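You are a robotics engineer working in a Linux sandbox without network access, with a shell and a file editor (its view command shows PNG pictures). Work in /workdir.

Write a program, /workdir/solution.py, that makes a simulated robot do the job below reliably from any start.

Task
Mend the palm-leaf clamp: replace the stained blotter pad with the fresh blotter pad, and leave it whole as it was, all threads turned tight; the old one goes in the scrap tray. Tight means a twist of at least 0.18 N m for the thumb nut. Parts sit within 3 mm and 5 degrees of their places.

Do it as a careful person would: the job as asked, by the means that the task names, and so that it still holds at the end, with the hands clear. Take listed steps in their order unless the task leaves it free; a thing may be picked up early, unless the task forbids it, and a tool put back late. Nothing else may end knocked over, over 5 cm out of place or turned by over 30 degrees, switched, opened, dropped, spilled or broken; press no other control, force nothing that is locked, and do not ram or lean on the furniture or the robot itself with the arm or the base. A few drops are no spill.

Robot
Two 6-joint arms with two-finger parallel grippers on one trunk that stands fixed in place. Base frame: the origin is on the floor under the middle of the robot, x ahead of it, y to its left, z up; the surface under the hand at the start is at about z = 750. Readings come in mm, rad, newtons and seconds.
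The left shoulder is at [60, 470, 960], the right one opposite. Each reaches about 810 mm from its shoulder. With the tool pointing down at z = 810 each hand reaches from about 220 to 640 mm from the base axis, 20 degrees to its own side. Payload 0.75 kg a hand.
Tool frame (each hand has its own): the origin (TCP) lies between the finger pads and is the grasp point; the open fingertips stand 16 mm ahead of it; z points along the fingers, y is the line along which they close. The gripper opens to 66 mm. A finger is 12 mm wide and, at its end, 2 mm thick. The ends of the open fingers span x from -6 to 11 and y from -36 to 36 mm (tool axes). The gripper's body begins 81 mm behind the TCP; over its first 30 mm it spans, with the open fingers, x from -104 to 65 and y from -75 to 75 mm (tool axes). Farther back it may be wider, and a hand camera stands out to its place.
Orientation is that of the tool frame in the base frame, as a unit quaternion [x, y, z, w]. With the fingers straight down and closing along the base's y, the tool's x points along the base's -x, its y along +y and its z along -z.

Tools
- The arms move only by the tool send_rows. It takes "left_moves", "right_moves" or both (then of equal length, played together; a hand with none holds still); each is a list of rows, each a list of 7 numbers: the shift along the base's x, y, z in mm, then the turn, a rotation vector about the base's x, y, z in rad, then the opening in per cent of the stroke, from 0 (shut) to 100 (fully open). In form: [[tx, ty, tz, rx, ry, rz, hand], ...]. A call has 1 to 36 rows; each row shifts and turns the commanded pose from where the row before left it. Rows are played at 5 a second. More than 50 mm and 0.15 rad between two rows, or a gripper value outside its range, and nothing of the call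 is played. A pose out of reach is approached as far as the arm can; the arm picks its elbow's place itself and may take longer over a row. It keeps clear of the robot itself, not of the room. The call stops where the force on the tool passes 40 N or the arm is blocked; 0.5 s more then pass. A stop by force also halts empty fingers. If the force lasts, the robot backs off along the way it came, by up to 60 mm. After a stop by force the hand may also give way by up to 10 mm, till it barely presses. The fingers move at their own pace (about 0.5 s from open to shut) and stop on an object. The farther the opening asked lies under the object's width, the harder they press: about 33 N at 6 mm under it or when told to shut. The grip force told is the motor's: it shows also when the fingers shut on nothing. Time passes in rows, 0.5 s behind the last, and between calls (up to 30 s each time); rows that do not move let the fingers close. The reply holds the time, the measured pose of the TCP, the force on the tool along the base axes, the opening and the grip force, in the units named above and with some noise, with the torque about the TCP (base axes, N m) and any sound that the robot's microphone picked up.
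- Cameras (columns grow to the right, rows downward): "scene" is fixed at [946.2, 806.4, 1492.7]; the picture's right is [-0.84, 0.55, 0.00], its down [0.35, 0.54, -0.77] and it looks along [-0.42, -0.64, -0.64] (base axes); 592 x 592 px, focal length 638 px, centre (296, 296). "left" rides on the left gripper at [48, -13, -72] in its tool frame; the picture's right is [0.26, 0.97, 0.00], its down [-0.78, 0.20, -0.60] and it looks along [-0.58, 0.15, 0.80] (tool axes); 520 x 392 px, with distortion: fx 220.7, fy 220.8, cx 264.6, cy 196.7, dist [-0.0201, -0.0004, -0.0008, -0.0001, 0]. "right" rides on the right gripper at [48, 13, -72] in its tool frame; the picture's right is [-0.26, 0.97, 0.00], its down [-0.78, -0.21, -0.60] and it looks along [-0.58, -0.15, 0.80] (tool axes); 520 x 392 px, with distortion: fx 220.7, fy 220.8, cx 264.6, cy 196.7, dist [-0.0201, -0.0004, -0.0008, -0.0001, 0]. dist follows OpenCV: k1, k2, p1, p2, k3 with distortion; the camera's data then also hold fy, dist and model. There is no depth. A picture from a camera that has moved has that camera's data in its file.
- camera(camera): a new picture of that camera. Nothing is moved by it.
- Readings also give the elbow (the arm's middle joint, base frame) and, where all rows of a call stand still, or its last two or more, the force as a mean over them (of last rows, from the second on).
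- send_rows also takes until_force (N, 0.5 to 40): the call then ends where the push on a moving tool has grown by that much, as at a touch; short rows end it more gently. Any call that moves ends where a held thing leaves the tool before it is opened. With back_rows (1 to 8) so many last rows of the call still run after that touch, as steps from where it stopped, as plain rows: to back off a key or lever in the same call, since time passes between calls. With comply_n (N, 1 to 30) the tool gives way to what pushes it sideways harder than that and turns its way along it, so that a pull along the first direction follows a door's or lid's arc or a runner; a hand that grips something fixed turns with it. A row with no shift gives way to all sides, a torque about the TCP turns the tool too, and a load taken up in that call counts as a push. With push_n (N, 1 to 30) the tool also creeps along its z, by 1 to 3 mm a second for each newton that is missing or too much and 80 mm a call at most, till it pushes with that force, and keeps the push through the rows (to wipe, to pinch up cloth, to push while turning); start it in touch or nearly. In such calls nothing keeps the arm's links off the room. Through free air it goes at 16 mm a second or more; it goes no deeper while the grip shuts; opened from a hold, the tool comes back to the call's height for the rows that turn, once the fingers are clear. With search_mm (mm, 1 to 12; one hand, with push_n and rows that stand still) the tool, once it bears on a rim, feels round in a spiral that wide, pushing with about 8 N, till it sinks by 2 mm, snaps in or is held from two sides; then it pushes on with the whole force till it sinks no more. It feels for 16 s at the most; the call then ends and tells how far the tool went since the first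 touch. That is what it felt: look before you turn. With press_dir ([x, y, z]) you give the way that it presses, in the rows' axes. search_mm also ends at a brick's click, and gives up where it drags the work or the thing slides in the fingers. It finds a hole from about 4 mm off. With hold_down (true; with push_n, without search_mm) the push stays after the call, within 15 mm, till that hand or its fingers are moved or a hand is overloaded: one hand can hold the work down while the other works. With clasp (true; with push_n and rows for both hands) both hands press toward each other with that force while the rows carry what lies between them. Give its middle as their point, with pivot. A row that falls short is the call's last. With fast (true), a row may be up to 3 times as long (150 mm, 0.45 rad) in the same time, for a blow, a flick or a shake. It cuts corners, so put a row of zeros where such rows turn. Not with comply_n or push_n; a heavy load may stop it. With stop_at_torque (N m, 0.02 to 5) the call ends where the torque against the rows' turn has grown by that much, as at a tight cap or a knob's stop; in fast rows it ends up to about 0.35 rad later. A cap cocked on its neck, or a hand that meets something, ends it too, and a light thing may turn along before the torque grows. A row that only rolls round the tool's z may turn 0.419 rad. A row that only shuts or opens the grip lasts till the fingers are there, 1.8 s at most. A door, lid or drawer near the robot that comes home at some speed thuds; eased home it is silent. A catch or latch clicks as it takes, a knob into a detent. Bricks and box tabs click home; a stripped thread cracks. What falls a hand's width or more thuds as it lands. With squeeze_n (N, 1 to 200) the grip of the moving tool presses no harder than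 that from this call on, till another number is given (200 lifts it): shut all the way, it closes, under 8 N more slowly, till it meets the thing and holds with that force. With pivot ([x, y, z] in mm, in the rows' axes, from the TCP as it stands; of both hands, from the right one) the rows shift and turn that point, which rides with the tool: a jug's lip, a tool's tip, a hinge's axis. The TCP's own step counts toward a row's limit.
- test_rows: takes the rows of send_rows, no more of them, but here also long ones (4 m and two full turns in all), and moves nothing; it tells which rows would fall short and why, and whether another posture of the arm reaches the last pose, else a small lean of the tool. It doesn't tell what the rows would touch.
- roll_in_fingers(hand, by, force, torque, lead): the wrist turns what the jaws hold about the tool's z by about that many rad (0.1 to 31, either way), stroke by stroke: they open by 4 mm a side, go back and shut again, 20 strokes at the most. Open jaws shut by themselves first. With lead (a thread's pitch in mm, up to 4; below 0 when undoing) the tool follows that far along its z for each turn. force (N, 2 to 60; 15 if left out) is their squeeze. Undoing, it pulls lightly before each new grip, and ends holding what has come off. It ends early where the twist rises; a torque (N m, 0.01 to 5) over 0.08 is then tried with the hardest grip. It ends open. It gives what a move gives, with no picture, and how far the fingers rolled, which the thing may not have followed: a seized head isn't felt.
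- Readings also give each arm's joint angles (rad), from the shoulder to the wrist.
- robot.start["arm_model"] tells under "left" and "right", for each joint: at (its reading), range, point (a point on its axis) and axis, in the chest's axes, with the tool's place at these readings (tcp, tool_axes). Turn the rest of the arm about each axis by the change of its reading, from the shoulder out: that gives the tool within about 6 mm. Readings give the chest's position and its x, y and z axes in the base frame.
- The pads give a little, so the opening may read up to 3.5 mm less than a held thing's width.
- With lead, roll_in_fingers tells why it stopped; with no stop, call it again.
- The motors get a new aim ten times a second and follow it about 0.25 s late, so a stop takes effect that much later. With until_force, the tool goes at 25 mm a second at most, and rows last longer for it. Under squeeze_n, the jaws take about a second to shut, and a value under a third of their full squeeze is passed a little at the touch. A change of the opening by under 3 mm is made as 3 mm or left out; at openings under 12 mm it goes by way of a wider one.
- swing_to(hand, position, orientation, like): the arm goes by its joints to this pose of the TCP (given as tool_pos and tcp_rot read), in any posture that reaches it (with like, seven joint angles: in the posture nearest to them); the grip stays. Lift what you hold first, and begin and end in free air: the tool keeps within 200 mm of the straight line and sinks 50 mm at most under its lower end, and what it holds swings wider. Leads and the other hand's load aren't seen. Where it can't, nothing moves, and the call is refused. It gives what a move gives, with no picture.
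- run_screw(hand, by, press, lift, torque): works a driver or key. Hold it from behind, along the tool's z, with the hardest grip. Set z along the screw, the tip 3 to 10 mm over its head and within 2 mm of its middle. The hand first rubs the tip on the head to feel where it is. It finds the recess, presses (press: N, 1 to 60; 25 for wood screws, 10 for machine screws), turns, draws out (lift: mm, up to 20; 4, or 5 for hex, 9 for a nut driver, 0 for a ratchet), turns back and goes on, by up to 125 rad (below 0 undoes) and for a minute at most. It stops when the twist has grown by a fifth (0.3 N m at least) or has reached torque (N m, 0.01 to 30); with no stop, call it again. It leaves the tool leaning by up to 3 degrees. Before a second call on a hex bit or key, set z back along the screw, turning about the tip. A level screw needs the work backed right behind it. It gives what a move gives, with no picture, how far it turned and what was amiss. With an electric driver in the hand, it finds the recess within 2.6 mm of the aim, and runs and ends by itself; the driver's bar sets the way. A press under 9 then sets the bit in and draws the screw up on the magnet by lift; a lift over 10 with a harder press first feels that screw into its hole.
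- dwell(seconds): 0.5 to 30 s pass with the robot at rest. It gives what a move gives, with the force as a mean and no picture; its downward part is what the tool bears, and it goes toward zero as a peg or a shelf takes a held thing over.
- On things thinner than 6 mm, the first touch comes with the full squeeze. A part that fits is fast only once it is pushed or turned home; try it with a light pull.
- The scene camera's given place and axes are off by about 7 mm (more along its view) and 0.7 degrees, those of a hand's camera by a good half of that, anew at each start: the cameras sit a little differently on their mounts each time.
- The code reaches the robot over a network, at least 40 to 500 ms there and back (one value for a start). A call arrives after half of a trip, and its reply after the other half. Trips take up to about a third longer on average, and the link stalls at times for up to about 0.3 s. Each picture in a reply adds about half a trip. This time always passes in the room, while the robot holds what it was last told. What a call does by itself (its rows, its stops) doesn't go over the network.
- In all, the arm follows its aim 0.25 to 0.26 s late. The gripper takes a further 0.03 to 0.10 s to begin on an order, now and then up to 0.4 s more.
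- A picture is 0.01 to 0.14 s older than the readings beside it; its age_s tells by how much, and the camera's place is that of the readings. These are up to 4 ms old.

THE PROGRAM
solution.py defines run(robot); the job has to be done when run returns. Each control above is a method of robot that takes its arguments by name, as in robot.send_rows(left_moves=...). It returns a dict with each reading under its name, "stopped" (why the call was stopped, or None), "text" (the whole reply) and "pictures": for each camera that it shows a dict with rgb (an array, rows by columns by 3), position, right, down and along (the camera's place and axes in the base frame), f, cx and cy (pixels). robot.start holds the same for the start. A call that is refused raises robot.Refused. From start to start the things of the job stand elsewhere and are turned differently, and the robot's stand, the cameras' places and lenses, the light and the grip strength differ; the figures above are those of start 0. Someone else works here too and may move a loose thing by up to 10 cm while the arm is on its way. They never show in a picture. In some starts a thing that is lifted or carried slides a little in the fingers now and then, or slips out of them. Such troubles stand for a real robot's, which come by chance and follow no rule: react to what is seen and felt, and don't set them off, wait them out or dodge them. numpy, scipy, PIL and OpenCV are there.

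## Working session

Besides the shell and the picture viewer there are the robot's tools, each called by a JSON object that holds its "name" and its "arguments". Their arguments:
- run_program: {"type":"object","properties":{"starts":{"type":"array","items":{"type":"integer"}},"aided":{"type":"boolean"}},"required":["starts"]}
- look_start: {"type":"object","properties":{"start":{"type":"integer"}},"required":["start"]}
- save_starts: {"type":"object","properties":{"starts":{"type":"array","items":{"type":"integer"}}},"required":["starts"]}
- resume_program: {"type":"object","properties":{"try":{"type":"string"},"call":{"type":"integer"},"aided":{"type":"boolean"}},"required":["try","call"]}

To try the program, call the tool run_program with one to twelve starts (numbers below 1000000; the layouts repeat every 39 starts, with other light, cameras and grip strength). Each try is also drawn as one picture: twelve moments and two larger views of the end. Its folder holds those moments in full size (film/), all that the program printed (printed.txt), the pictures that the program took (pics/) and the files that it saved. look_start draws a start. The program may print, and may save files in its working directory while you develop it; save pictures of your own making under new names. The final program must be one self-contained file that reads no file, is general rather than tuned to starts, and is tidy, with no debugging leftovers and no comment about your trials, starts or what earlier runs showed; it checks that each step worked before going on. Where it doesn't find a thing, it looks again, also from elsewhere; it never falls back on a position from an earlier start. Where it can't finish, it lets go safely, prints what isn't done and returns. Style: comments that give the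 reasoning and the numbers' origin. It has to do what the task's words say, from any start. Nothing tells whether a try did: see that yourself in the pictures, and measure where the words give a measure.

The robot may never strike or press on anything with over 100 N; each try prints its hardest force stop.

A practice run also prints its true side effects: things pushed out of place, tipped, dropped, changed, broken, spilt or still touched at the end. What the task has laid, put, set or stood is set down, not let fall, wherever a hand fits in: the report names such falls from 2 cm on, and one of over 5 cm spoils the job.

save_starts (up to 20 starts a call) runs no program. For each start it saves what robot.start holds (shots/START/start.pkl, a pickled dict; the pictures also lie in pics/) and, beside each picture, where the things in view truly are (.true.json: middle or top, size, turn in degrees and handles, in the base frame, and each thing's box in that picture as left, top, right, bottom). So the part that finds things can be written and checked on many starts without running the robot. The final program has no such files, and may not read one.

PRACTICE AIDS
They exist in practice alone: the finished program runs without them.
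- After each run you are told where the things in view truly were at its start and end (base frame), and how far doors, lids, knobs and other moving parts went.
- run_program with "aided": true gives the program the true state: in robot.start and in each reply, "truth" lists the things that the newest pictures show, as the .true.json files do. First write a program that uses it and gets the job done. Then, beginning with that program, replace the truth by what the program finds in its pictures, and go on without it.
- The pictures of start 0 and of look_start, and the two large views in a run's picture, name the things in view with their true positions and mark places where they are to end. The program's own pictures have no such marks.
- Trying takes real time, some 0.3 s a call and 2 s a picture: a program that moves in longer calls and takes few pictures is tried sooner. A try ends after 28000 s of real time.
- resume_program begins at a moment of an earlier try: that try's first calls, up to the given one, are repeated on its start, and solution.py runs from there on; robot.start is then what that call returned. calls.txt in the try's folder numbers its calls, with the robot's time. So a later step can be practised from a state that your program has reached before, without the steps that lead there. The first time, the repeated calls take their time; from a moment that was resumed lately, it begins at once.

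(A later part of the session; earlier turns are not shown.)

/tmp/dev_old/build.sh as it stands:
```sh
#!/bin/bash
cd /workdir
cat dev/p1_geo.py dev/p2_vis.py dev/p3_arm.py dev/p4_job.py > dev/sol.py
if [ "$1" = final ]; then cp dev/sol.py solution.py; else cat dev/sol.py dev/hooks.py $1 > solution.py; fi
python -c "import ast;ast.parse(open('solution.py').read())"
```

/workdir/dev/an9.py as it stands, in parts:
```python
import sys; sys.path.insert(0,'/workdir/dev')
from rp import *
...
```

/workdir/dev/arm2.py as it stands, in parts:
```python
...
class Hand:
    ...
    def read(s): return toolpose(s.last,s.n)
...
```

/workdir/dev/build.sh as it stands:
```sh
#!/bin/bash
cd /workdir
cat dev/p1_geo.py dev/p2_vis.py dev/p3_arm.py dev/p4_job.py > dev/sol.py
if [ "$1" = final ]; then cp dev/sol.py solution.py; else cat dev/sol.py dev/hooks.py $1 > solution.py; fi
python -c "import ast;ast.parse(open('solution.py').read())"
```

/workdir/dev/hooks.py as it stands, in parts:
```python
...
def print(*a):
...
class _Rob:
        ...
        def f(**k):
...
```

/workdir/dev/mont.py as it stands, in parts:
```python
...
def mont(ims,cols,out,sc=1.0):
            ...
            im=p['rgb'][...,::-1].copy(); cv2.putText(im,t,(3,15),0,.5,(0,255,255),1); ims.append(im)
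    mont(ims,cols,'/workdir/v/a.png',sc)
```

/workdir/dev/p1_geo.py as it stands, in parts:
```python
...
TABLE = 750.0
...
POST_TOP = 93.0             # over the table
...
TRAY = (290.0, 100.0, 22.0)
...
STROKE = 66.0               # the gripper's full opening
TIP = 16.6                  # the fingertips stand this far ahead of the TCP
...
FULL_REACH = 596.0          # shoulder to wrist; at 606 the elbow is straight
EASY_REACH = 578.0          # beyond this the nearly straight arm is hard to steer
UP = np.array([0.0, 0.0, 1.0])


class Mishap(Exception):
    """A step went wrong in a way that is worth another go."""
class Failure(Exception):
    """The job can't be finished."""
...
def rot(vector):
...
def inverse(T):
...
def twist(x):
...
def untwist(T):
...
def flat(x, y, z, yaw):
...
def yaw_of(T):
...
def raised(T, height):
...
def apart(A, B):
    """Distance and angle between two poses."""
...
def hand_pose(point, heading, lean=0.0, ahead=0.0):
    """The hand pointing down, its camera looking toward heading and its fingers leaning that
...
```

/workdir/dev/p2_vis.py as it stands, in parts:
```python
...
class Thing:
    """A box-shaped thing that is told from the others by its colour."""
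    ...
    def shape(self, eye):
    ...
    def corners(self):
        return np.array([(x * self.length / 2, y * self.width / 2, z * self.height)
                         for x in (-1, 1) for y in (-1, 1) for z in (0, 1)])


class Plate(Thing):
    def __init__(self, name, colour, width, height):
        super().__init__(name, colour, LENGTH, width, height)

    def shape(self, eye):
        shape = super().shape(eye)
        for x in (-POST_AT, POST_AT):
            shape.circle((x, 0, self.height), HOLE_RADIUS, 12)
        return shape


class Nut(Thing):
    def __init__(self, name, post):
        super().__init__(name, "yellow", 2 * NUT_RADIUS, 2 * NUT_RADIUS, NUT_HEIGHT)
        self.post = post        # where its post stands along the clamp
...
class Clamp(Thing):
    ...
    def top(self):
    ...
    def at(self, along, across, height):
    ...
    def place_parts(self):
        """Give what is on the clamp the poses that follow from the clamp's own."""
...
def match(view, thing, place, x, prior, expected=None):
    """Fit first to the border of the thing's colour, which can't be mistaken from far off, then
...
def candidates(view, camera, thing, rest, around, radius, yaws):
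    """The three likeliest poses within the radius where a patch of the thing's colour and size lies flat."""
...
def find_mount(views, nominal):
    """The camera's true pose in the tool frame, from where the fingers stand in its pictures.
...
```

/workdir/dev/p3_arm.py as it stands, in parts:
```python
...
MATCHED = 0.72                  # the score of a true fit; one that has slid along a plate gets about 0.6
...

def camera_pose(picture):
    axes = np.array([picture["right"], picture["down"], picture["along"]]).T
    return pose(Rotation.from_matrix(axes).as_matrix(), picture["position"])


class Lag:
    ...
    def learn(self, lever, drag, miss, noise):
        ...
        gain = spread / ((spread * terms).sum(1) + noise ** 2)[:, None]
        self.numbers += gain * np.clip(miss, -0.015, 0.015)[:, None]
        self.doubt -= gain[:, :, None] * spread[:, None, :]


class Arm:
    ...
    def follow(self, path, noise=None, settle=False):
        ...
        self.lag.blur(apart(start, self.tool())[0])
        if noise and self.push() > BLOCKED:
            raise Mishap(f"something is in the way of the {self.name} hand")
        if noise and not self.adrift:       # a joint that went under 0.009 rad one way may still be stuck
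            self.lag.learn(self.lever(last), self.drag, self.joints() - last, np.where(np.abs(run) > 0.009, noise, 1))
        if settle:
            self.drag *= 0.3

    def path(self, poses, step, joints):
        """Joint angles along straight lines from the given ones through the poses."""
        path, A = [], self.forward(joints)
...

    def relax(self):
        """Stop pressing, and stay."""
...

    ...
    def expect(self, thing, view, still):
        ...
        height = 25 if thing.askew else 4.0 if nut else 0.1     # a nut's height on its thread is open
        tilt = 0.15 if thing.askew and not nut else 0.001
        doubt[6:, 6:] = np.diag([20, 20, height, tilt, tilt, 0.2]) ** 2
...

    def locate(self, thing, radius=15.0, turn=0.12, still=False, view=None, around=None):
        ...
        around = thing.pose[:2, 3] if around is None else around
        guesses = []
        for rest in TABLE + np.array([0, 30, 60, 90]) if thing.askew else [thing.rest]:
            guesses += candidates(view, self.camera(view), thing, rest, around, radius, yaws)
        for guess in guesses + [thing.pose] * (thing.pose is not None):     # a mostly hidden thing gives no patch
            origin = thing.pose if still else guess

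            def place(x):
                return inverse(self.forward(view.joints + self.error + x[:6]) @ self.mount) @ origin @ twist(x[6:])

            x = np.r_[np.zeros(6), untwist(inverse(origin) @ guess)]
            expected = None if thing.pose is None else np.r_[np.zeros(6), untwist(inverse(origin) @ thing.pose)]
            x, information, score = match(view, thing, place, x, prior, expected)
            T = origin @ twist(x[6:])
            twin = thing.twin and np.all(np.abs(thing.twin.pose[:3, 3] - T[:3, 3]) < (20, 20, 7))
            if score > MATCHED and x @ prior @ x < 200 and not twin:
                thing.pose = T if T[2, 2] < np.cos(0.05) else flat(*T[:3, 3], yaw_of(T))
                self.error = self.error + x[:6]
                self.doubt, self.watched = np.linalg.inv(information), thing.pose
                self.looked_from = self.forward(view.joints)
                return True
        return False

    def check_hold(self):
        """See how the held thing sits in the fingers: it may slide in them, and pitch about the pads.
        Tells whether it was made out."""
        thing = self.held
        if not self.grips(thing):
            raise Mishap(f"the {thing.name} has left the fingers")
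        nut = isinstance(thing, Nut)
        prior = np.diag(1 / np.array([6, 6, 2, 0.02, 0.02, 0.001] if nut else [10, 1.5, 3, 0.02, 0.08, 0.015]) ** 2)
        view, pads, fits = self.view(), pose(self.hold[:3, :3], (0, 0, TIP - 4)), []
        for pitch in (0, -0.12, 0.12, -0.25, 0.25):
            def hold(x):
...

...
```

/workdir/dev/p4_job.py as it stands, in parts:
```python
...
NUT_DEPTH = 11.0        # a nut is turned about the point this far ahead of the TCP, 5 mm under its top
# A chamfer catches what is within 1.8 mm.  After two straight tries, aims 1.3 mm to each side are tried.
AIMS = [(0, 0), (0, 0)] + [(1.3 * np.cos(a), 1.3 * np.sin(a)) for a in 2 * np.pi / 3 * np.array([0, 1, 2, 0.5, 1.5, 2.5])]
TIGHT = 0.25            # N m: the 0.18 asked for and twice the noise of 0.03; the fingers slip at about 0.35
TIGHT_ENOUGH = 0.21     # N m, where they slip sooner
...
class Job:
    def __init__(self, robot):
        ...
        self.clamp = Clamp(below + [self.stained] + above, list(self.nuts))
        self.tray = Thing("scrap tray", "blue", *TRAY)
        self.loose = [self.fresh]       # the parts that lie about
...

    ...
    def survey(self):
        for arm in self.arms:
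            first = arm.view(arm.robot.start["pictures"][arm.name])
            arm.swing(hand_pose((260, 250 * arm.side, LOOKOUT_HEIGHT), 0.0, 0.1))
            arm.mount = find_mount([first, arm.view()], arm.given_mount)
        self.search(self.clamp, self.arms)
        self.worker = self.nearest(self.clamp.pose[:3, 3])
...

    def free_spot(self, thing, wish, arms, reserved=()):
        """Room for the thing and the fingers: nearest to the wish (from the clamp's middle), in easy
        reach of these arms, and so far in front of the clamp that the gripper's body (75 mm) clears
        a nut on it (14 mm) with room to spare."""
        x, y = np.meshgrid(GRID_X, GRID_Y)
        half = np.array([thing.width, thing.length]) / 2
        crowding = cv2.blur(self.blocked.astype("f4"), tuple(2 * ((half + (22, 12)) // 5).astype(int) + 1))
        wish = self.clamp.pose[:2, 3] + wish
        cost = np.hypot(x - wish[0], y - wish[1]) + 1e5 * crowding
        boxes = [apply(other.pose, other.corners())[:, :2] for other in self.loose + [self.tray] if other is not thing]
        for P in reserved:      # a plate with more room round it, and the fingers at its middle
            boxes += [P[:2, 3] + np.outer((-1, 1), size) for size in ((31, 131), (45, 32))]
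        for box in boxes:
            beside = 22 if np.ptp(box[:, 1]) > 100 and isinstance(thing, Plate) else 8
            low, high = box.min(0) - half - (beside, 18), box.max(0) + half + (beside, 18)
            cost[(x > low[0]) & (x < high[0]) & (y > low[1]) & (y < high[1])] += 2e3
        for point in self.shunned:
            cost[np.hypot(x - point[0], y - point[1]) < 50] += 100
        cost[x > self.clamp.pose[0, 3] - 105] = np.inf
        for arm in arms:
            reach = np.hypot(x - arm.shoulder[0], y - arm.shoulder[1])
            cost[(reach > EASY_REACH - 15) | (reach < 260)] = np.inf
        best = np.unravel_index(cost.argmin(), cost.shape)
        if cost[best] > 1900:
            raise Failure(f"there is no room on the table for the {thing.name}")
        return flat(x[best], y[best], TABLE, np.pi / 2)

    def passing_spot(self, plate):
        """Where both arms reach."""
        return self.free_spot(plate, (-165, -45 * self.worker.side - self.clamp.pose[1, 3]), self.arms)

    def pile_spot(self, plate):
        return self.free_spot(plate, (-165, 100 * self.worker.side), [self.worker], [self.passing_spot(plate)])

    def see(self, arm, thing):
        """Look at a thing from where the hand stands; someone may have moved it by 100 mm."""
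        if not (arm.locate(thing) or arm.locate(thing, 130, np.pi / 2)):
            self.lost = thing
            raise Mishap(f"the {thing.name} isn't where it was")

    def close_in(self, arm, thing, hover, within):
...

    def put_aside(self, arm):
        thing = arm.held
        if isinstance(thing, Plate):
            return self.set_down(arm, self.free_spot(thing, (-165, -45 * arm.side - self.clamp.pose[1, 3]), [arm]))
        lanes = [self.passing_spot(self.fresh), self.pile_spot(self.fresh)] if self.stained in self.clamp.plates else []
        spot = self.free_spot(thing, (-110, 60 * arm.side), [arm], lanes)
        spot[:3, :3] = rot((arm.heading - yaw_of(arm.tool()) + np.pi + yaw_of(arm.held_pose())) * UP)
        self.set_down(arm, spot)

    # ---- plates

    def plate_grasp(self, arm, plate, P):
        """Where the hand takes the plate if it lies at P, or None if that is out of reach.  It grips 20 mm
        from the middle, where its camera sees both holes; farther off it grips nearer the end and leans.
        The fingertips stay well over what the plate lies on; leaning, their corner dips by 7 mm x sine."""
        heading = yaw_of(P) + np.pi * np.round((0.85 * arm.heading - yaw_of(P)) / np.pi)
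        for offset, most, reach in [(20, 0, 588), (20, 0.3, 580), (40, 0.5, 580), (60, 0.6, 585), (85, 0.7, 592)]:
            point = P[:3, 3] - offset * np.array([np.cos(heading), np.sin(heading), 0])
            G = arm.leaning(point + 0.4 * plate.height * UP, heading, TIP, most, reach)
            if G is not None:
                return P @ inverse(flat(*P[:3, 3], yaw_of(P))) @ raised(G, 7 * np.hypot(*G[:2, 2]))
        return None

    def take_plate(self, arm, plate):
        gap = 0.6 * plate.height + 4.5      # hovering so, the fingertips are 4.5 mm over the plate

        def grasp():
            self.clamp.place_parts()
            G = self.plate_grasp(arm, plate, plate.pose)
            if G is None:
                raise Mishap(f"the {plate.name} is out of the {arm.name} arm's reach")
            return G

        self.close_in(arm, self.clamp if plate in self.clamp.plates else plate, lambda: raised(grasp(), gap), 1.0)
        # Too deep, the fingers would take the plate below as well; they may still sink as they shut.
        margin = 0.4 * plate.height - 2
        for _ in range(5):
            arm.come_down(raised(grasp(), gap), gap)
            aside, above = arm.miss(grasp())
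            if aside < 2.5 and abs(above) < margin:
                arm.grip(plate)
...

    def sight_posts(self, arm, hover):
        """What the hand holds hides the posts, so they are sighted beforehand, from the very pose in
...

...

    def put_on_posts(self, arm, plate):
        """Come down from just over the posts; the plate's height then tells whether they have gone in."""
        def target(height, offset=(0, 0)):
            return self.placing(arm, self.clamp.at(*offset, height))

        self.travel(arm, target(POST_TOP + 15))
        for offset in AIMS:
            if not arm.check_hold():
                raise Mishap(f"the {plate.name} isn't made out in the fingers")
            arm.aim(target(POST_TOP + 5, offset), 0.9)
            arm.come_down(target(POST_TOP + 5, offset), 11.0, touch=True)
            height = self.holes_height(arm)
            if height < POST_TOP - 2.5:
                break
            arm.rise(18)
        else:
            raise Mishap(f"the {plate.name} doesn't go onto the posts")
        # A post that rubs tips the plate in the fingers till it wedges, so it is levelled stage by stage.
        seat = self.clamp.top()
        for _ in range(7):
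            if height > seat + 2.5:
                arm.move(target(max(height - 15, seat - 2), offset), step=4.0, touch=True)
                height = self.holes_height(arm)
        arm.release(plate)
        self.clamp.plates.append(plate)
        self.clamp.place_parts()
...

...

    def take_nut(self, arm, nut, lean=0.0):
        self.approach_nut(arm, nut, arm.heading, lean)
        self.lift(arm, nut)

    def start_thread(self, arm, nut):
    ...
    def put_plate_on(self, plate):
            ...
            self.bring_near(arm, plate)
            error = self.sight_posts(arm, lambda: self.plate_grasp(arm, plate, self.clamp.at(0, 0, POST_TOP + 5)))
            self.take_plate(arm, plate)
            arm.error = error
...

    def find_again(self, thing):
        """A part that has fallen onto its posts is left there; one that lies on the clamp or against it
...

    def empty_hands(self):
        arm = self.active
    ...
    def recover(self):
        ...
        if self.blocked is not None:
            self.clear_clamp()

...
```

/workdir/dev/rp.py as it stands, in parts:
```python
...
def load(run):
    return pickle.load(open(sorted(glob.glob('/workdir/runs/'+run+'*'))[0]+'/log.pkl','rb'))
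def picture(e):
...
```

```bash
cd /workdir && cat > dev/maps.py <<'E'
import sys,glob,pickle; sys.path.insert(0,'/workdir/dev')
import sol; from sol import *
from mont import mont
ims=[]
for run in sorted(glob.glob('/workdir/runs/'+sys.argv[1]+'*')):
    cks=sorted(glob.glob(run+'/ck_*.pkl'),key=lambda f:int(f.split('_')[-1][:-4]))
    if len(cks)<2: continue
    job=pickle.load(open(cks[1],'rb'))[0]
    if job.blocked is None: continue
    k=3; im=cv2.cvtColor(cv2.resize(255-120*job.blocked,None,fx=k,fy=k,interpolation=0),8)
    px=lambda p:(int((p[0]-GRID_X[0])/5*k+k/2),int((p[1]-GRID_Y[0])/5*k+k/2))
    def box(P,t,c):
        q=apply(P,t.corners())[[0,2,6,4]]; cv2.polylines(im,[np.array([px(p) for p in q])],True,c,1)
    for t in (job.clamp,job.tray,job.fresh): box(t.pose,t,(255,0,0))
    try:
        for nut in job.nuts:
            arm=job.nearest(nut.pose[:3,3]); S=job.nut_spot(arm,nut); box(S,nut,(0,160,200)); nut.pose=S; job.loose.append(nut)
        S=job.pile_spot(job.fresh); box(S,job.fresh,(0,0,255)); b=job.clamp.plates[-1]; b.pose=S; job.loose.append(b)
        box(job.passing_spot(job.stained),job.fresh,(0,160,0))
    except (Failure,AttributeError) as f: print(run,f)
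    cv2.putText(im,run.split('/')[-1][4:],(100,15),0,.5,(0,0,255),1); ims.append(im[::-1])
mont(ims,8,'/workdir/v/a.png',1.0)
E
dev/build.sh; python dev/maps.py 025
```

```text
/workdir/runs/025_start0 'Job' object has no attribute 'nut_spot'
/workdir/runs/025_start1 'Job' object has no attribute 'nut_spot'
/workdir/runs/025_start11 'Job' object has no attribute 'nut_spot'
/workdir/runs/025_start14 'Job' object has no attribute 'nut_spot'
/workdir/runs/025_start16 'Job' object has no attribute 'nut_spot'
/workdir/runs/025_start2 'Job' object has no attribute 'nut_spot'
/workdir/runs/025_start22 'Job' object has no attribute 'nut_spot'
/workdir/runs/025_start30 'Job' object has no attribute 'nut_spot'
```

View /workdir/v/a.png

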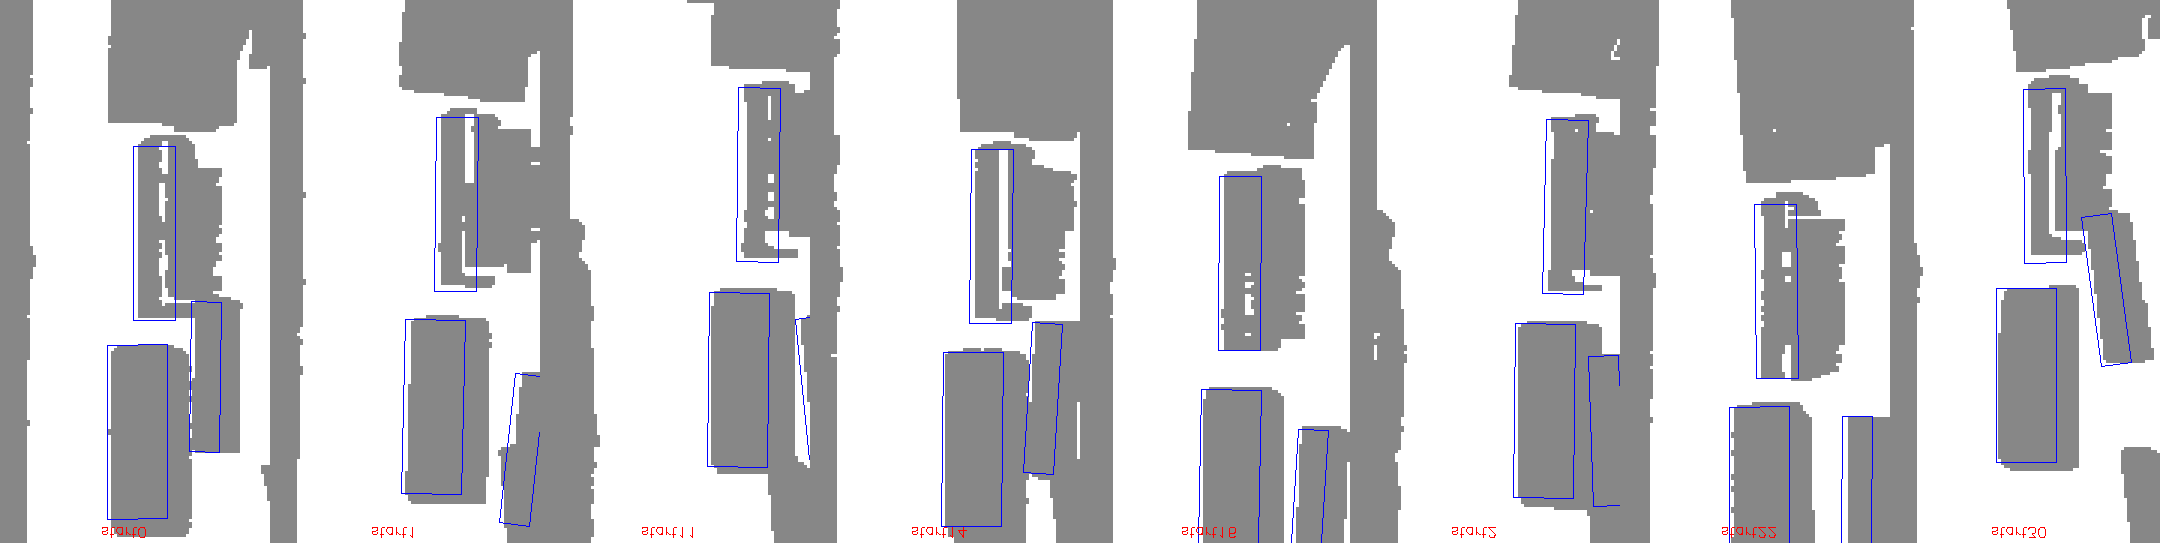

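```bash
cd /workdir && for r in 025_start11 025_start14 025_start2; do echo == $r; grep -n -B7 -A14 -m1 "STOP" runs/$r/dbg.txt | cut -c1-330; done
```

```text
== 025_start11
450-     #462 down l [343. 281. 797.] miss [ 0.9 -0.3  0.2] [-0.1 -0.2  0.2] F [4.2, -2.8, -1.7] r 342
451-  #463 see l top pad   [(125, 0.98, 1)] OK [343.9 260.1 766. ] 90.2 true [342.0, 263.0, 771.0] -89.0 0 err [ 1.42  0.    0.02 -1.76 -1.5   0.74] 0.1s
452-     #464 down l [344. 280. 787.] miss [ 0.2 -0.2  0.6] [-0.1 -0.1 -0.2] F [4.1, -2.3, 0.5] r 342
453-     #465 grip top pad gap 49.0 force 32.3 moved [-0.3 -0.1 -0. ]
454-     #466 move* l [344. 280. 804.] miss [-1.1 -0.2  0.6] [-0.1 -0.  -0.3] F [0.5, -0.7, -7.2] r 343
455-  #467 hold top pad [(116, 1.0, 0)] OK gap 49.0 moved [-1.2  0.   0.2] [ 0.3  0.  -0.1] at [342.6 258.8 788.4] tilt [0.3 0.1] true [341.0, 263.0, 789.0] -89.0 0
456-#467 t=783.9 put_on_posts ['left', 'top pad']
457:   STOP 468 stopped in row 5 (left hand): the held thing left the tool; the commanded pose is now the measured one
458-     #468 move l [510. 181. 879.] miss [-168.6    6.2  -75.3] [0.1 0.2 0.3] F [1.1, -0.9, -0.4] r 546
459-!!! #468 Trying again: the left arm was stopped (stopped in row 5 (left hand): the held thing left the tool; the commanded pose is now the measured one).
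460-#468 t=786.3 recover []
461-#468 t=786.3 empty_hands []
462-     #471 move l [341. 187. 864.] miss [ 3.8 -1.7  6.3] [-0.5 -0.9 -0.1] F [1.2, -0.9, -5.7] r 411
463-#471 t=790.2 find_again ['top pad']
464-  #472 see l top pad  askew [(86, 0.96, 1)] OK [340.6 233.8 767.6] 90.4 true [340.0, 235.0, 771.0] -89.0 0 err [ 1.44  0.15 -0.11 -1.76 -1.4   0.77] 0.6s
465-   TRUTH [('blotter pad', [509.0, 165.0, 770.0], -90.0, 0), ('dark leaf bundle', [509.0, 165.0, 781.0], -90.0, 0), ('fresh blotter pad', [510.0, 166.0, 793.0], -90.0, 0), ('pale leaf bundle', [509.0, 167.0, 804.0], -90.0, 0), ('blotter pad', [340.0, 235.0, 771.0], -89.0, 0), ('clamp board', [343.0, 262.0, 758.0], -89.0, 0), 
466-#472 t=790.2 sight_posts ['left']
467-     #473 move l [345. 186. 909.] miss [ 3.2 -2.3  6.5] [-0.7 -0.8 -0.3] F [1.5, -0.5, -4.8] r 424
468-     #475 move l [510. 180. 899.] miss [-0.8  0.5 -0.7] [0.3 0.2 0.2] F [-11.2, 6.4, -1.2] r 552
469-  #476 see l clamp   [(181, 0.98, 0)] OK [507.6 160.8 750. ] 89.3 true [510.0, 166.0, 797.0] -90.0 0 err [ 1.44  0.17 -0.11 -1.74 -1.39  0.77] 0.1s
470-     posts [-0.8  -1.4  -0.18] [509. 160.] 89.1
471-     #477 move l [509. 180. 869.] miss [ 0.8 -0.   0.8] [-0.1 -0.2  0.1] F [1.4, -1.8, 2.4] r 545
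== 025_start14
252-     #283 down l [450.  81. 858.] miss [0.7 0.2 0.9] [-0.1 -0.2 -0.1] F [4.1, -4.7, 2.1] r 559
253-  #284 see l clamp   [(139, 0.95, 0)] OK [449.8  60.4 750. ] 89.2 true [460.0, 65.0, 797.0] -90.0 0 err [ 0.52  0.03 -0.15  0.25  1.89  1.  ] 0.1s
254-     #285 down l [450.  80. 844.] miss [-0.4  0.3 -2.8] [0.2 0.1 0.1] F [6.6, -6.6, 0.1] r 557
255-     #286 grip board gap 53.2 force 32.8 moved [-0.2  0.2  0. ]
256-     #287 move* l [449.  81. 879.] miss [-0.6  1.5 -4.8] [0.7 0.5 0.3] F [2.5, -2.5, -6.4] r 564
257-  #288 hold board [(108, 0.92, 0)] OK gap 53.2 moved [-0.8  0.   0.5] [-0.  -0.2 -0. ] at [448.5  61.3 861.8] tilt [ 0.4 -0.9] true [458.0, 66.0, 861.0] -90.0 1
258-#288 t=525.7 set_down ['left']
259:   STOP 289 stopped in row 5 (left hand): the held thing left the tool; the commanded pose is now the measured one
260-     #289 move l [285. 251. 797.] miss [  78.  -170.2   83.8] [ 0.5  0.4 -0.5] F [2.4, -1.1, 0.5] r 316
261-!!! #289 Trying again: the left arm was stopped (stopped in row 5 (left hand): the held thing left the tool; the commanded pose is now the measured one).
262-#289 t=528.7 recover []
263-#289 t=528.7 empty_hands []
264-     #292 move l [363.  81. 941.] miss [ 1.9 -2.9 10.9] [-1.2 -0.6  0.1] F [1.1, -2.6, -3.6] r 527
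265-#292 t=533.2 find_again ['board']
266-  #293 see l board  askew [(171, 1.0, 0)] OK [382.2  61.5 750. ] 91.9 true [392.0, 64.0, 758.0] -87.0 0 err [ 0.52  0.03 -0.16  0.25  1.89  1.  ] 0.6s
267-   TRUTH [('blotter pad', [459.0, 65.0, 770.0], -90.0, 0), ('dark leaf bundle', [459.0, 65.0, 781.0], -90.0, 0), ('fresh blotter pad', [547.0, -206.0, 755.0], -93.0, 0), ('pale leaf bundle', [460.0, 65.0, 804.0], -90.0, 0), ('blotter pad', [461.0, 65.0, 816.0], -90.0, 0), ('clamp board', [392.0, 64.0, 758.0], -87.0, 0), ('th
268-#293 t=533.2 take_plate ['left', 'board']
269-     #294 move l [365.  78. 961.] miss [ 2.2 -3.  10.3] [-0.9 -0.7 -0.1] F [0.0, -0.7, -4.3] r 534
270-     #296 move l [382.  81. 832.] miss [1.7 1.  2.1] [ 0.1 -0.2  0.3] F [0.3, 0.0, 3.2] r 509
271-  #297 see l board  askew [(129, 0.99, 0)] OK [382.5  60.5 750.4] 91.9 true [392.0, 64.0, 758.0] -87.0 0 err [ 0.52  0.03 -0.15  0.25  1.89  1.  ] 0.1s
272-     #298 down l [382.  81. 787.] miss [ -9.3 -10.7   7.1] [-0.8 -0.1 -1.6] F [-8.0, 3.9, 6.4] r 506
273-     #299 down l [382.  81. 787.] miss [ -9.5 -10.7   5. ] [-0.5 -0.3 -1.5] F [-8.4, 3.6, 8.4] r 506
== 025_start2
608-     #618 move l [396. 123. 825.] miss [ 0.6 -0.1  0.8] [ 0.  -0.4 -0.2] F [1.2, -2.3, 3.6] r 444
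609-  #619 see l right nut   [(60, 0.93, 0)] OK [395.3 117.3 751.6] -2.3 true [400.0, 123.0, 758.0] -155.0 0 err [ 1.34 -0.06 -0.19 -0.93  0.25 -0.51] 0.0s
610-     #620 down l [395. 121. 781.] miss [ 1.  -0.2  0.4] [-0.1 -0.1  0.2] F [0.4, -0.4, -0.7] r 442
611-  #621 see l right nut   [(60, 1.0, 0)] OK [395.7 117.2 751.2] -2.3 true [400.0, 123.0, 758.0] -155.0 0 err [ 1.34 -0.06 -0.18 -0.93  0.25 -0.52] 0.0s
612-     #622 down l [396. 120. 774.] miss [ 0.2 -0.1  0.3] [-0.1 -0.2 -0.1] F [-2.5, 1.1, 0.3] r 442
613-  #623 see l right nut   [(60, 1.0, 0)] OK [395.8 117.  751.2] -2.3 true [400.0, 123.0, 758.0] -155.0 0 err [ 1.34 -0.05 -0.17 -0.94  0.25 -0.52] 0.0s
614-     #624 grip right nut gap 25.3 force 27.6 moved [-0.1 -0.1 -0. ]
615:   STOP 625 stopped in row 6 (left hand): the held thing left the tool; the commanded pose is now the measured one
616-     #625 move* l [396. 120. 805.] miss [-0.7  0.4 -3.8] [ 0.2  0.4 -0.3] F [-2.6, 1.5, 0.2] r 444
617-!!! #625 Trying again: the left arm was stopped (stopped in row 6 (left hand): the held thing left the tool; the commanded pose is now the measured one).
618-#625 t=1044.4 recover []
619-#625 t=1044.4 empty_hands []
620-     #628 move l [395. 121. 861.] miss [ 4.1 -2.5  7.5] [-0.6 -1.1  0. ] F [2.0, 0.0, -5.1] r 453
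621-#628 t=1048.6 find_again ['right nut']
622-  #629 see l right nut  askew [(60, 0.75, 0)] OK [394.3 118.4 752.5] -2.6 true [400.0, 124.0, 758.0] -157.0 0 err [ 1.34 -0.05 -0.17 -0.94  0.25 -0.53] 0.1s
623-   TRUTH [('blotter pad', [510.0, 115.0, 770.0], -90.0, 0), ('dark leaf bundle', [510.0, 115.0, 781.0], -90.0, 0), ('fresh blotter pad', [510.0, 114.0, 793.0], -90.0, 0), ('pale leaf bundle', [510.0, 114.0, 804.0], -90.0, 0), ('blotter pad', [509.0, 115.0, 816.0], -90.0, 0), ('clamp board', [509.0, 115.0, 829.0], -89.0, 0), 
624-#629 t=1048.6 start_thread ['left', 'right nut']
625-#629 t=1048.6 sight_posts ['left']
626-     #630 move l [399. 118. 911.] miss [ 3.8 -2.4  8.3] [-0.5 -0.9  0.2] F [0.3, -1.0, -4.1] r 466
627-     #632 move l [501.  44. 901.] miss [-0.5  0.8 -0.1] [-0.1  0.1 -0.2] F [-11.8, 13.2, -1.2] r 588
628-  #633 see l clamp   [(374, 0.9, 0)] OK [504.3 108.8 750. ] 89.9 true [509.0, 115.0, 797.0] -90.0 0 err [ 1.34 -0.05 -0.18 -0.85  0.23 -0.47] 0.8s
629-     posts [0.3 0.5 0. ] [503.8 109.1] 89.89
```

```bash
cd /workdir
python - <<'E'
p='/workdir/dev/p1_geo.py'; s=open(p).read()
s=s.replace('''EASY_REACH = 578.0          # beyond this the nearly straight arm is hard to steer
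''','''EASY_REACH = 578.0          # beyond this the nearly straight arm is hard to steer
LEAST_REACH = 280.0         # at 257 the elbow folds no further
''')
open(p,'w').write(s)

p='/workdir/dev/p2_vis.py'; s=open(p).read()
s=s.replace('''                         for x in (-1, 1) for y in (-1, 1) for z in (0, 1)])

''','''                         for x in (-1, 1) for y in (-1, 1) for z in (0, 1)])

    def middle(self):
        return apply(self.pose, (0, 0, self.height / 2))

    def meets(self, points):
        """For each point, whether it comes within 2 mm of the thing."""
        local = apply(inverse(self.pose), points)
        return np.any([np.all((local > low - 2) & (local < high + 2), 1) for low, high in self.shape(UP).boxes], 0)


class Tray(Thing):
    def meets(self, points):
        over_floor = np.all(np.abs(apply(inverse(self.pose), points)[:, :2]) < np.divide(TRAY[:2], 2) - 6, 1)
        return super().meets(points) & ~over_floor

''',1)
open(p,'w').write(s)

p='/workdir/dev/p3_arm.py'; s=open(p).read()
s=s.replace('''

def camera_pose(picture):''','''
# Points on the open hand in the tool frame.  At five places along z, the rows give its back, its front
# (with the camera) and its outer side.
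HAND_PROFILE = np.array([(-81, -104, 65, 75), (-70, -41, 65, 72), (-55, -30, 24, 66), (-25, -16, 18, 55), (TIP, -6, 11, 36)])
HAND = np.array([(x, y, z) for z in np.linspace(-81, TIP, 20)
                 for back, front, outer in [[np.interp(z, HAND_PROFILE[:, 0], column) for column in HAND_PROFILE.T[1:]]]
                 for x in np.linspace(back, front, 9) for y in (-outer, -STROKE / 2, STROKE / 2, outer)])


def camera_pose(picture):''')
s=s.replace('''        self.numbers += gain * np.clip(miss, -0.015, 0.015)[:, None]
''','''        self.numbers += gain * np.clip(miss, -0.015, 0.015)[:, None]    # more is no friction, but a touch
''')
old=s[s.index("        if noise and self.push() > BLOCKED:"):s.index("        if settle:\n            self.drag *= 0.3")]
new='''        if noise and self.push() > BLOCKED:
            raise Mishap(f"something is in the way of the {self.name} hand")
        if noise and not self.adrift:
            if apart(self.forward(last), self.tool())[0] > 13:      # friction makes up to 8 mm
                self.lag, self.adrift = Lag(), True
                raise Mishap(f"the {self.name} hand doesn't get where it is sent")
            # A joint that went under 0.009 rad one way may still be stuck.
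            self.lag.learn(self.lever(last), self.drag, self.joints() - last, np.where(np.abs(run) > 0.009, noise, 1))
'''
s=s.replace(old,new)
s=s.replace('''    def relax(self):''','''    def wipe(self, shift):
        """From just over a thing, press on it and pull it along.  The robot itself keeps up the push
        and so changes the command."""
        start = self.command
        self.adrift = True
        self.send([start] * 8 + [pose(p=share * shift) @ start for share in np.linspace(0, 1, 25)],
                  push_n=5, press_dir=[0, 0, -1])
        self.command = self.reading()

    def relax(self):''')
old=s[s.index("        guesses = []\n"):s.index("    def check_hold(self):")]
new='''        guesses = []
        for rest in TABLE + np.array([0, 30, 60, 90]) if thing.askew else [thing.rest]:
            guesses += candidates(view, self.camera(view), thing, rest, around, radius, yaws)
        if thing.askew and isinstance(thing, Plate):
            guesses += [guess @ pose(rot([roll, 0, 0])) for roll in (0.6, -0.6, 1.2, -1.2) for guess in guesses[:3]]
        if thing.pose is not None:      # a mostly hidden thing gives no patch
            guesses.insert(0 if thing.askew else len(guesses), thing.pose)
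        sightings = []
        for guess in guesses:
            origin = thing.pose if still else guess

            def place(x):
                return inverse(self.forward(view.joints + self.error + x[:6]) @ self.mount) @ origin @ twist(x[6:])

            x = np.r_[np.zeros(6), untwist(inverse(origin) @ guess)]
            expected = None if thing.pose is None or thing.askew else np.r_[x[:6], untwist(inverse(origin) @ thing.pose)]
            x, information, score = match(view, thing, place, x, prior, expected)
            T = origin @ twist(x[6:])
            twin = thing.twin and np.all(np.abs(thing.twin.pose[:3, 3] - T[:3, 3]) < (20, 20, 7))
            if score > MATCHED and x @ prior @ x < 200 and T[2, 3] > TABLE - 12 and not twin:
                sightings.append((score, T, x[:6], information))
                if score > 0.93 or not thing.askew:     # with height and tilt open, a fair fit may be a false one
                    break
        if sightings:
            _, T, error, information = max(sightings, key=lambda sighting: sighting[0])
            thing.pose = T if T[2, 2] < np.cos(0.05) else flat(*T[:3, 3], yaw_of(T))
            self.error = self.error + error
            self.doubt, self.watched = np.linalg.inv(information), thing.pose
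            self.looked_from = self.forward(view.joints)
        return bool(sightings)

'''
s=s.replace(old,new)
s=s.replace("tilt = 0.15 if thing.askew and not nut else 0.001","tilt = 0.2 if thing.askew and not nut else 0.001")
open(p,'w').write(s)

p='/workdir/dev/p4_job.py'; s=open(p).read()
s=s.replace('''# A chamfer catches what is within 1.8 mm.  After two straight tries, aims 1.3 mm to each side are tried.
AIMS = [(0, 0), (0, 0)] + [(1.3 * np.cos(a), 1.3 * np.sin(a)) for a in 2 * np.pi / 3 * np.array([0, 1, 2, 0.5, 1.5, 2.5])]
''','''# A post's chamfer catches what is within 1.8 mm, and its shoulder, 9 mm further down, lets pass what is
# within 1 mm.  After three straight tries, aims 1.1 mm to each side are tried.
AIMS = [(0, 0)] * 3 + [(1.1 * np.cos(a), 1.1 * np.sin(a)) for a in 2 * np.pi / 3 * np.array([0, 1, 2, 0.5, 1.5, 2.5])]
# Ways to take a plate, best first: how far short of its middle, the greatest lean and the greatest reach.
# From 20 mm the camera sees both holes; nearer the end the hand reaches farther, or gets past a neighbour.
GRASPS = [(20, 0, 588), (20, 0.3, 580), (40, 0.5, 580), (-15, 0.3, 580), (60, 0.6, 585), (-50, 0.3, 580), (85, 0.7, 592)]
''')
s=s.replace('Thing("scrap tray", "blue", *TRAY)','Tray("scrap tray", "blue", *TRAY)')
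s=s.replace('''            first = arm.view(arm.robot.start["pictures"][arm.name])
            arm.swing(hand_pose((260, 250 * arm.side, LOOKOUT_HEIGHT), 0.0, 0.1))
            arm.mount = find_mount([first, arm.view()], arm.given_mount)
''','''            views = [arm.view(arm.robot.start["pictures"][arm.name])]
            for share in (0.6, 0.3, 0.0):       # each turn gives the fingers another background
                arm.swing(hand_pose((260, 250 * arm.side, LOOKOUT_HEIGHT), share * arm.heading, 0.1))
                views.append(arm.view())
            arm.mount = find_mount(views, arm.given_mount)
''')
old=s[s.index("    def free_spot("):s.index("    def see(self")]
new='''    def free_spot(self, thing, wish, arms, reserved=()):
        """Room for the thing and the fingers: nearest to the wish (from the clamp's middle), in easy
        reach of these arms, out of the reserved boxes if that can be, and so far in front of the clamp
        that the gripper's body (75 mm) clears a nut on it (14 mm)."""
        x, y = np.meshgrid(GRID_X, GRID_Y)
        half = np.array([thing.width, thing.length]) / 2
        crowding = cv2.blur(self.blocked.astype("f4"), tuple(2 * ((half + (20, 12)) // 5).astype(int) + 1))
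        wish = self.clamp.pose[:2, 3] + wish
        cost = np.hypot(x - wish[0], y - wish[1]) + 1e5 * crowding
        boxes = [(apply(other.pose, other.corners())[:, :2], 2e3) for other in self.loose + [self.tray] if other is not thing]
        for box, price in boxes + [(box, 300) for box in reserved]:
            beside = 22 if np.ptp(box[:, 1]) > 100 and isinstance(thing, Plate) else 6
            low, high = box.min(0) - half - (beside, 16), box.max(0) + half + (beside, 16)
            cost[(x > low[0]) & (x < high[0]) & (y > low[1]) & (y < high[1])] += price
        for point in self.shunned:
            cost[np.hypot(x - point[0], y - point[1]) < 50] += 100
        cost[x > self.clamp.pose[0, 3] - 97] = np.inf
        for arm in arms:
            reach = np.hypot(x - arm.shoulder[0], y - arm.shoulder[1])
            cost[(reach > EASY_REACH - 15) | (reach < LEAST_REACH + thing.length / 10)] = np.inf
        best = np.unravel_index(cost.argmin(), cost.shape)
        if cost[best] > 1900:
            raise Failure(f"there is no room on the table for the {thing.name}")
        return flat(x[best], y[best], TABLE, np.pi / 2)

    @staticmethod
    def lane(P):
        """Boxes round a plate at P, and round the fingers at its middle."""
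        return [P[:2, 3] + np.outer((-1, 1), size) for size in ((29, 128), (45, 32))]

    def passing_spot(self, plate):
        """Where both arms reach."""
        return self.free_spot(plate, (-165, -45 * self.worker.side - self.clamp.pose[1, 3]), self.arms)

    def pile_spot(self, plate):
        return self.free_spot(plate, (-165, 100 * self.worker.side), [self.worker], self.lane(self.passing_spot(plate)) * 3)

    def nut_spot(self, arm, nut):
        """Toward the clamp's end, and out of the way of the plates."""
        reserved = []
        if any(self.put_plate_on in step for step in self.steps):
            reserved = self.lane(self.passing_spot(self.fresh)) + self.lane(self.pile_spot(self.fresh))
        return self.free_spot(nut, (-110, 110 * arm.side), [arm], reserved)

    def has_room(self, arm, G, thing):
        """Whether the open hand can get to G, and there is clear of all but the thing."""
        points = apply(G, HAND)
        others = [other for other in [self.clamp, self.tray] + self.loose if other is not thing]
        return (LEAST_REACH - 15 < arm.stretch(G) < FULL_REACH and points[:, 2].min() > TABLE - 3
                and not any(other.meets(points).any() for other in others))

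'''
s=s.replace(old,new)
old=s[s.index("    def put_aside(self, arm):"):s.index("    def sight_posts(")]
new='''    def put_aside(self, arm):
        thing = arm.held
        if isinstance(thing, Plate):
            return self.set_down(arm, self.free_spot(thing, (-165, -45 * arm.side - self.clamp.pose[1, 3]), [arm]))
        spot = self.nut_spot(arm, thing)
        spot[:3, :3] = rot((arm.heading - yaw_of(arm.tool()) + np.pi + yaw_of(arm.held_pose())) * UP)
        self.set_down(arm, spot)

    # ---- plates

    def plate_grasp(self, arm, plate, P, ways=GRASPS):
        """Where the hand takes the plate if it lies at P, or None if there is no way to.  The fingertips
        stay well over what the plate lies on; leaning, their corner dips by 7 mm x sine."""
        heading = yaw_of(P) + np.pi * np.round((0.85 * arm.heading - yaw_of(P)) / np.pi)
        for offset, most, reach in ways:
            point = P[:3, 3] - offset * np.array([np.cos(heading), np.sin(heading), 0])
            G = arm.leaning(point + 0.4 * plate.height * UP, heading, TIP, most, reach)
            if G is not None and P[2, 2] > 0.7:
                G = P @ inverse(flat(*P[:3, 3], yaw_of(P))) @ raised(G, 7 * np.hypot(*G[:2, 2]))
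                if plate in self.clamp.plates or self.has_room(arm, G, plate):
                    return G
        return None

    def pull_clear(self, arm, plate):
        """Where the fingers can't get round a plate, they press on it and pull it away from the clamp.
        The hand turns its narrow side to the clamp and leans away from it."""
        heading = (yaw_of(plate.pose) % np.pi) - np.pi / 2
        away = np.array([np.cos(heading), np.sin(heading), 0])
        away *= np.sign(away @ (plate.middle() - self.clamp.pose[:3, 3]))

        def hover():
            sine, cosine = np.abs(plate.pose[2, 1:3]) + 1e-6
            point = plate.middle() + (min(plate.width / sine, plate.height / cosine) / 2 + 8) * UP
            for turn, lean in [(0, 0.25), (0, 0.45), (0, 0.0), (2 * arm.heading, 0.0), (2 * arm.heading, 0.25)]:
                G = hand_pose(point, heading + turn, lean, TIP)
                if self.has_room(arm, G, plate):
                    return G
            raise Mishap(f"the hand can't get at the {plate.name}")

        self.close_in(arm, plate, hover, 3.0)
        for way in range(10, 70, 5):
            if self.plate_grasp(arm, plate, flat(*(plate.middle() + way * away)[:2], TABLE, yaw_of(plate.pose))) is not None:
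                break
        arm.wipe((way + 10) * away)
        arm.rise(60, touch=True)
        plate.askew = True
        for thing in self.loose[::-1]:      # it may have pushed others along
            if thing is plate or np.all(np.abs(thing.middle() - plate.middle())[:2] < (way + 70, 280)):
                self.look_for(thing)

    def take_plate(self, arm, plate):
        gap = 0.6 * plate.height + 4.5      # hovering so, the fingertips are 4.5 mm over the plate

        def grasp():
            self.clamp.place_parts()
            G = self.plate_grasp(arm, plate, plate.pose)
            if G is None:
                raise Mishap(f"the {arm.name} hand can't get round the {plate.name}")
            return G

        for _ in range(4):
            if plate in self.loose and self.plate_grasp(arm, plate, plate.pose) is None:
                self.pull_clear(arm, plate)
        self.close_in(arm, self.clamp if plate in self.clamp.plates else plate, lambda: raised(grasp(), gap), 1.0)
        # Too deep, the fingers would take the plate below as well; they may still sink as they shut.
        margin = 0.4 * plate.height - 2
        for _ in range(5):
            arm.come_down(raised(grasp(), gap), gap)
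            aside, above = arm.miss(grasp())
            if aside < 2.5 and abs(above) < margin:
                arm.grip(plate)
                if arm.miss(grasp())[1] > -margin - 0.3:
                    return self.lift(arm, plate)
                arm.fingers(STROKE)
        raise Mishap(f"the fingers don't come to rest beside the {plate.name}")

    def bring_near(self, arm, plate):
        """A plate that this arm can't take in the best way is first laid where it can."""
        if self.plate_grasp(arm, plate, plate.pose, GRASPS[:1]) is None:
            helper = self.nearest(plate.pose[:3, 3])
            self.take_plate(helper, plate)
            self.set_down(helper, self.passing_spot(plate))

'''
s=s.replace(old,new)
old=s[s.index("    def put_on_posts("):s.index("        arm.release(plate)\n        self.clamp.plates.append(plate)")]
new='''    def put_on_posts(self, arm, plate):
        """Come down from just over the posts; the plate's height then tells whether they have gone in.
        A post that rubs tips the plate in the fingers till it wedges, so it is levelled stage by stage."""
        def target(height, offset=(0, 0)):
            return self.placing(arm, self.clamp.at(*offset, height))

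        seat = self.clamp.top()
        self.travel(arm, target(POST_TOP + 15))
        for offset in AIMS:
            if not arm.check_hold():
                raise Mishap(f"the {plate.name} isn't made out in the fingers")
            arm.aim(target(POST_TOP + 5, offset), 0.8)
            arm.come_down(target(POST_TOP + 5, offset), 11.0, touch=True)
            before, height = POST_TOP - 0.5, self.holes_height(arm)
            while seat + 2.5 < height < before - 2:
                arm.move(target(max(height - 13, seat - 2), offset), step=4.0, touch=True)
                before, height = height, self.holes_height(arm)
            if height < seat + 4:
                break
            arm.rise(POST_TOP + 18 - height, 5.0, touch=True)
        else:
            raise Mishap(f"the {plate.name} doesn't go onto the posts")
'''
s=s.replace(old,new)
s=s.replace('''            error = self.sight_posts(arm, lambda: self.plate_grasp(arm, plate, self.clamp.at(0, 0, POST_TOP + 5)))
''','''            error = self.sight_posts(arm, lambda: self.plate_grasp(arm, plate, self.clamp.at(0, 0, POST_TOP + 5)))
''')
s=s.replace('''    def take_nut(self, arm, nut, lean=0.0):
        self.approach_nut(arm, nut, arm.heading, lean)
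        self.lift(arm, nut)
''','''    def take_nut(self, arm, nut, lean=None):
        """Take a loose nut, with this lean if one is given, from whichever side has room."""
        for share, slant in [(1, 0.0), (0, 0.0), (0.5, 0.0), (0, 0.25), (0.5, 0.25), (1, 0.25), (1.5, 0.0), (0, 0.45), (2, 0.0)]:
            way = share * arm.heading, slant if lean is None else lean
            if self.has_room(arm, self.nut_grasp(nut.pose, *way), nut):
                self.approach_nut(arm, nut, *way)
                return self.lift(arm, nut)
        nut.askew = True        # so it is moved to a better place
        raise Mishap(f"the hand can't get at the {nut.name}")
''')
old=s[s.index("    def find_again("):s.index("    def empty_hands(")]
new='''    def look_for(self, thing):
        arm = self.active
        if not arm.locate(thing, 130, np.pi / 2):
            arm = self.nearest(thing.pose[:3, 3])
            self.search(thing, [arm, self.other(arm)])

    def find_again(self, thing):
        """A part that has fallen onto its posts is left there."""
        if isinstance(thing, (Plate, Nut)):
            self.strike_off(thing)
            thing.askew = True
        self.look_for(thing)
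        self.lost = None
        if not thing.askew:
            return
        P = inverse(self.clamp.pose) @ thing.pose
        if isinstance(thing, Nut) and np.hypot(P[0, 3] - thing.post, P[1, 3]) < 7:
            thing.askew = False
            self.clamp.nuts.append(thing)
        elif isinstance(thing, Plate) and P[2, 2] > 0.999 and np.all(np.abs(P[:3, 3] - self.clamp.top() * UP) < (9, 9, 5)):
            thing.askew = False
            self.clamp.plates.append(thing)
        else:
            self.loose.append(thing)
        self.clamp.place_parts()

    def tidy_up(self):
        """What has fallen is laid on a free spot, where it lies flat and is in nothing's way."""
        for thing in list(self.loose):
            if thing.askew and not (thing is self.stained and self.in_tray(thing)):
                arm = self.nearest(thing.pose[:3, 3])
                (self.take_nut if isinstance(thing, Nut) else self.take_plate)(arm, thing)
                self.put_aside(arm)

'''
s=s.replace(old,new)
s=s.replace("            self.clear_clamp()","            self.tidy_up()")
open(p,'w').write(s)
E
sed -i 's/for _n in .survey search/for _n in '"'"'pull_clear look_for survey search/' dev/hooks.py; grep -n "for _n in" dev/hooks.py; dev/build.sh; python dev/maps.py 025; for n in 0 1 2 4 11 12 14 22 29 30; do python dev/mock.py $n | grep -v "^  put" | cut -c1-200; done
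```

```text
91:for _n in 'pull_clear look_for survey search calibrate take_plate set_down sight_posts put_on_posts unscrew start_thread tighten take_nut recover find_again empty_hands give_up'.split():
667 1242 777 {'left nut': np.float64(-0.2832358649083479), 'right nut': np.float64(-0.300298105905897)} {'clamp': array([410.,  65., 750.]), 'fresh pad': array([410. ,  65.5, 788. ]), 'scrap tray': ar
668 1247 780 {'left nut': np.float64(-0.2832884817272136), 'right nut': np.float64(-0.2993292187069059)} {'clamp': array([460., 115., 750.]), 'fresh pad': array([459.9, 115.5, 788. ]), 'scrap tray': a
669 1247 765 {'left nut': np.float64(-0.2832888711108935), 'right nut': np.float64(-0.30213386177008505)} {'clamp': array([510., 115., 750.]), 'fresh pad': array([509.9, 115.4, 788. ]), 'scrap tray': 
553 984 784 {'left nut': np.float64(-0.28323355249638094), 'right nut': np.float64(-0.2831560043654611)} {'clamp': array([410., 115., 750.]), 'fresh pad': array([409.9, 115.6, 788. ]), 'scrap tray': a
667 1243 772 {'left nut': np.float64(-0.2832918727963632), 'right nut': np.float64(-0.2997927367334793)} {'clamp': array([510., 165., 750.]), 'fresh pad': array([509.8, 165.4, 788. ]), 'scrap tray': a
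546 993 774 {'left nut': np.float64(-0.2833514427915286), 'right nut': np.float64(-0.2833055436478146)} {'clamp': array([410.,  15., 750.]), 'fresh pad': array([409.8,  15.5, 788. ]), 'scrap tray': ar
668 1251 788 {'left nut': np.float64(-0.2832053615508845), 'right nut': np.float64(-0.30110456996338253)} {'clamp': array([460.,  65., 750.]), 'fresh pad': array([459.9,  65.5, 788. ]), 'scrap tray': 
528 942 662 {'left nut': np.float64(-0.2836428718327927), 'right nut': np.float64(-0.28338040908119494)} {'clamp': array([410., -35., 750.]), 'fresh pad': array([410. , -35.6, 788. ]), 'scrap tray': a
553 984 773 {'left nut': np.float64(-0.2833765098277086), 'right nut': np.float64(-0.2833481550386902)} {'clamp': array([460., 165., 750.]), 'fresh pad': array([459.7, 165.4, 788. ]), 'scrap tray': ar
553 974 762 {'left nut': np.float64(-0.2833757395144396), 'right nut': np.float64(-0.2833774733614896)} {'clamp': array([410., 165., 750.]), 'fresh pad': array([409.8, 165.5, 788. ]), 'scrap tray': ar
```

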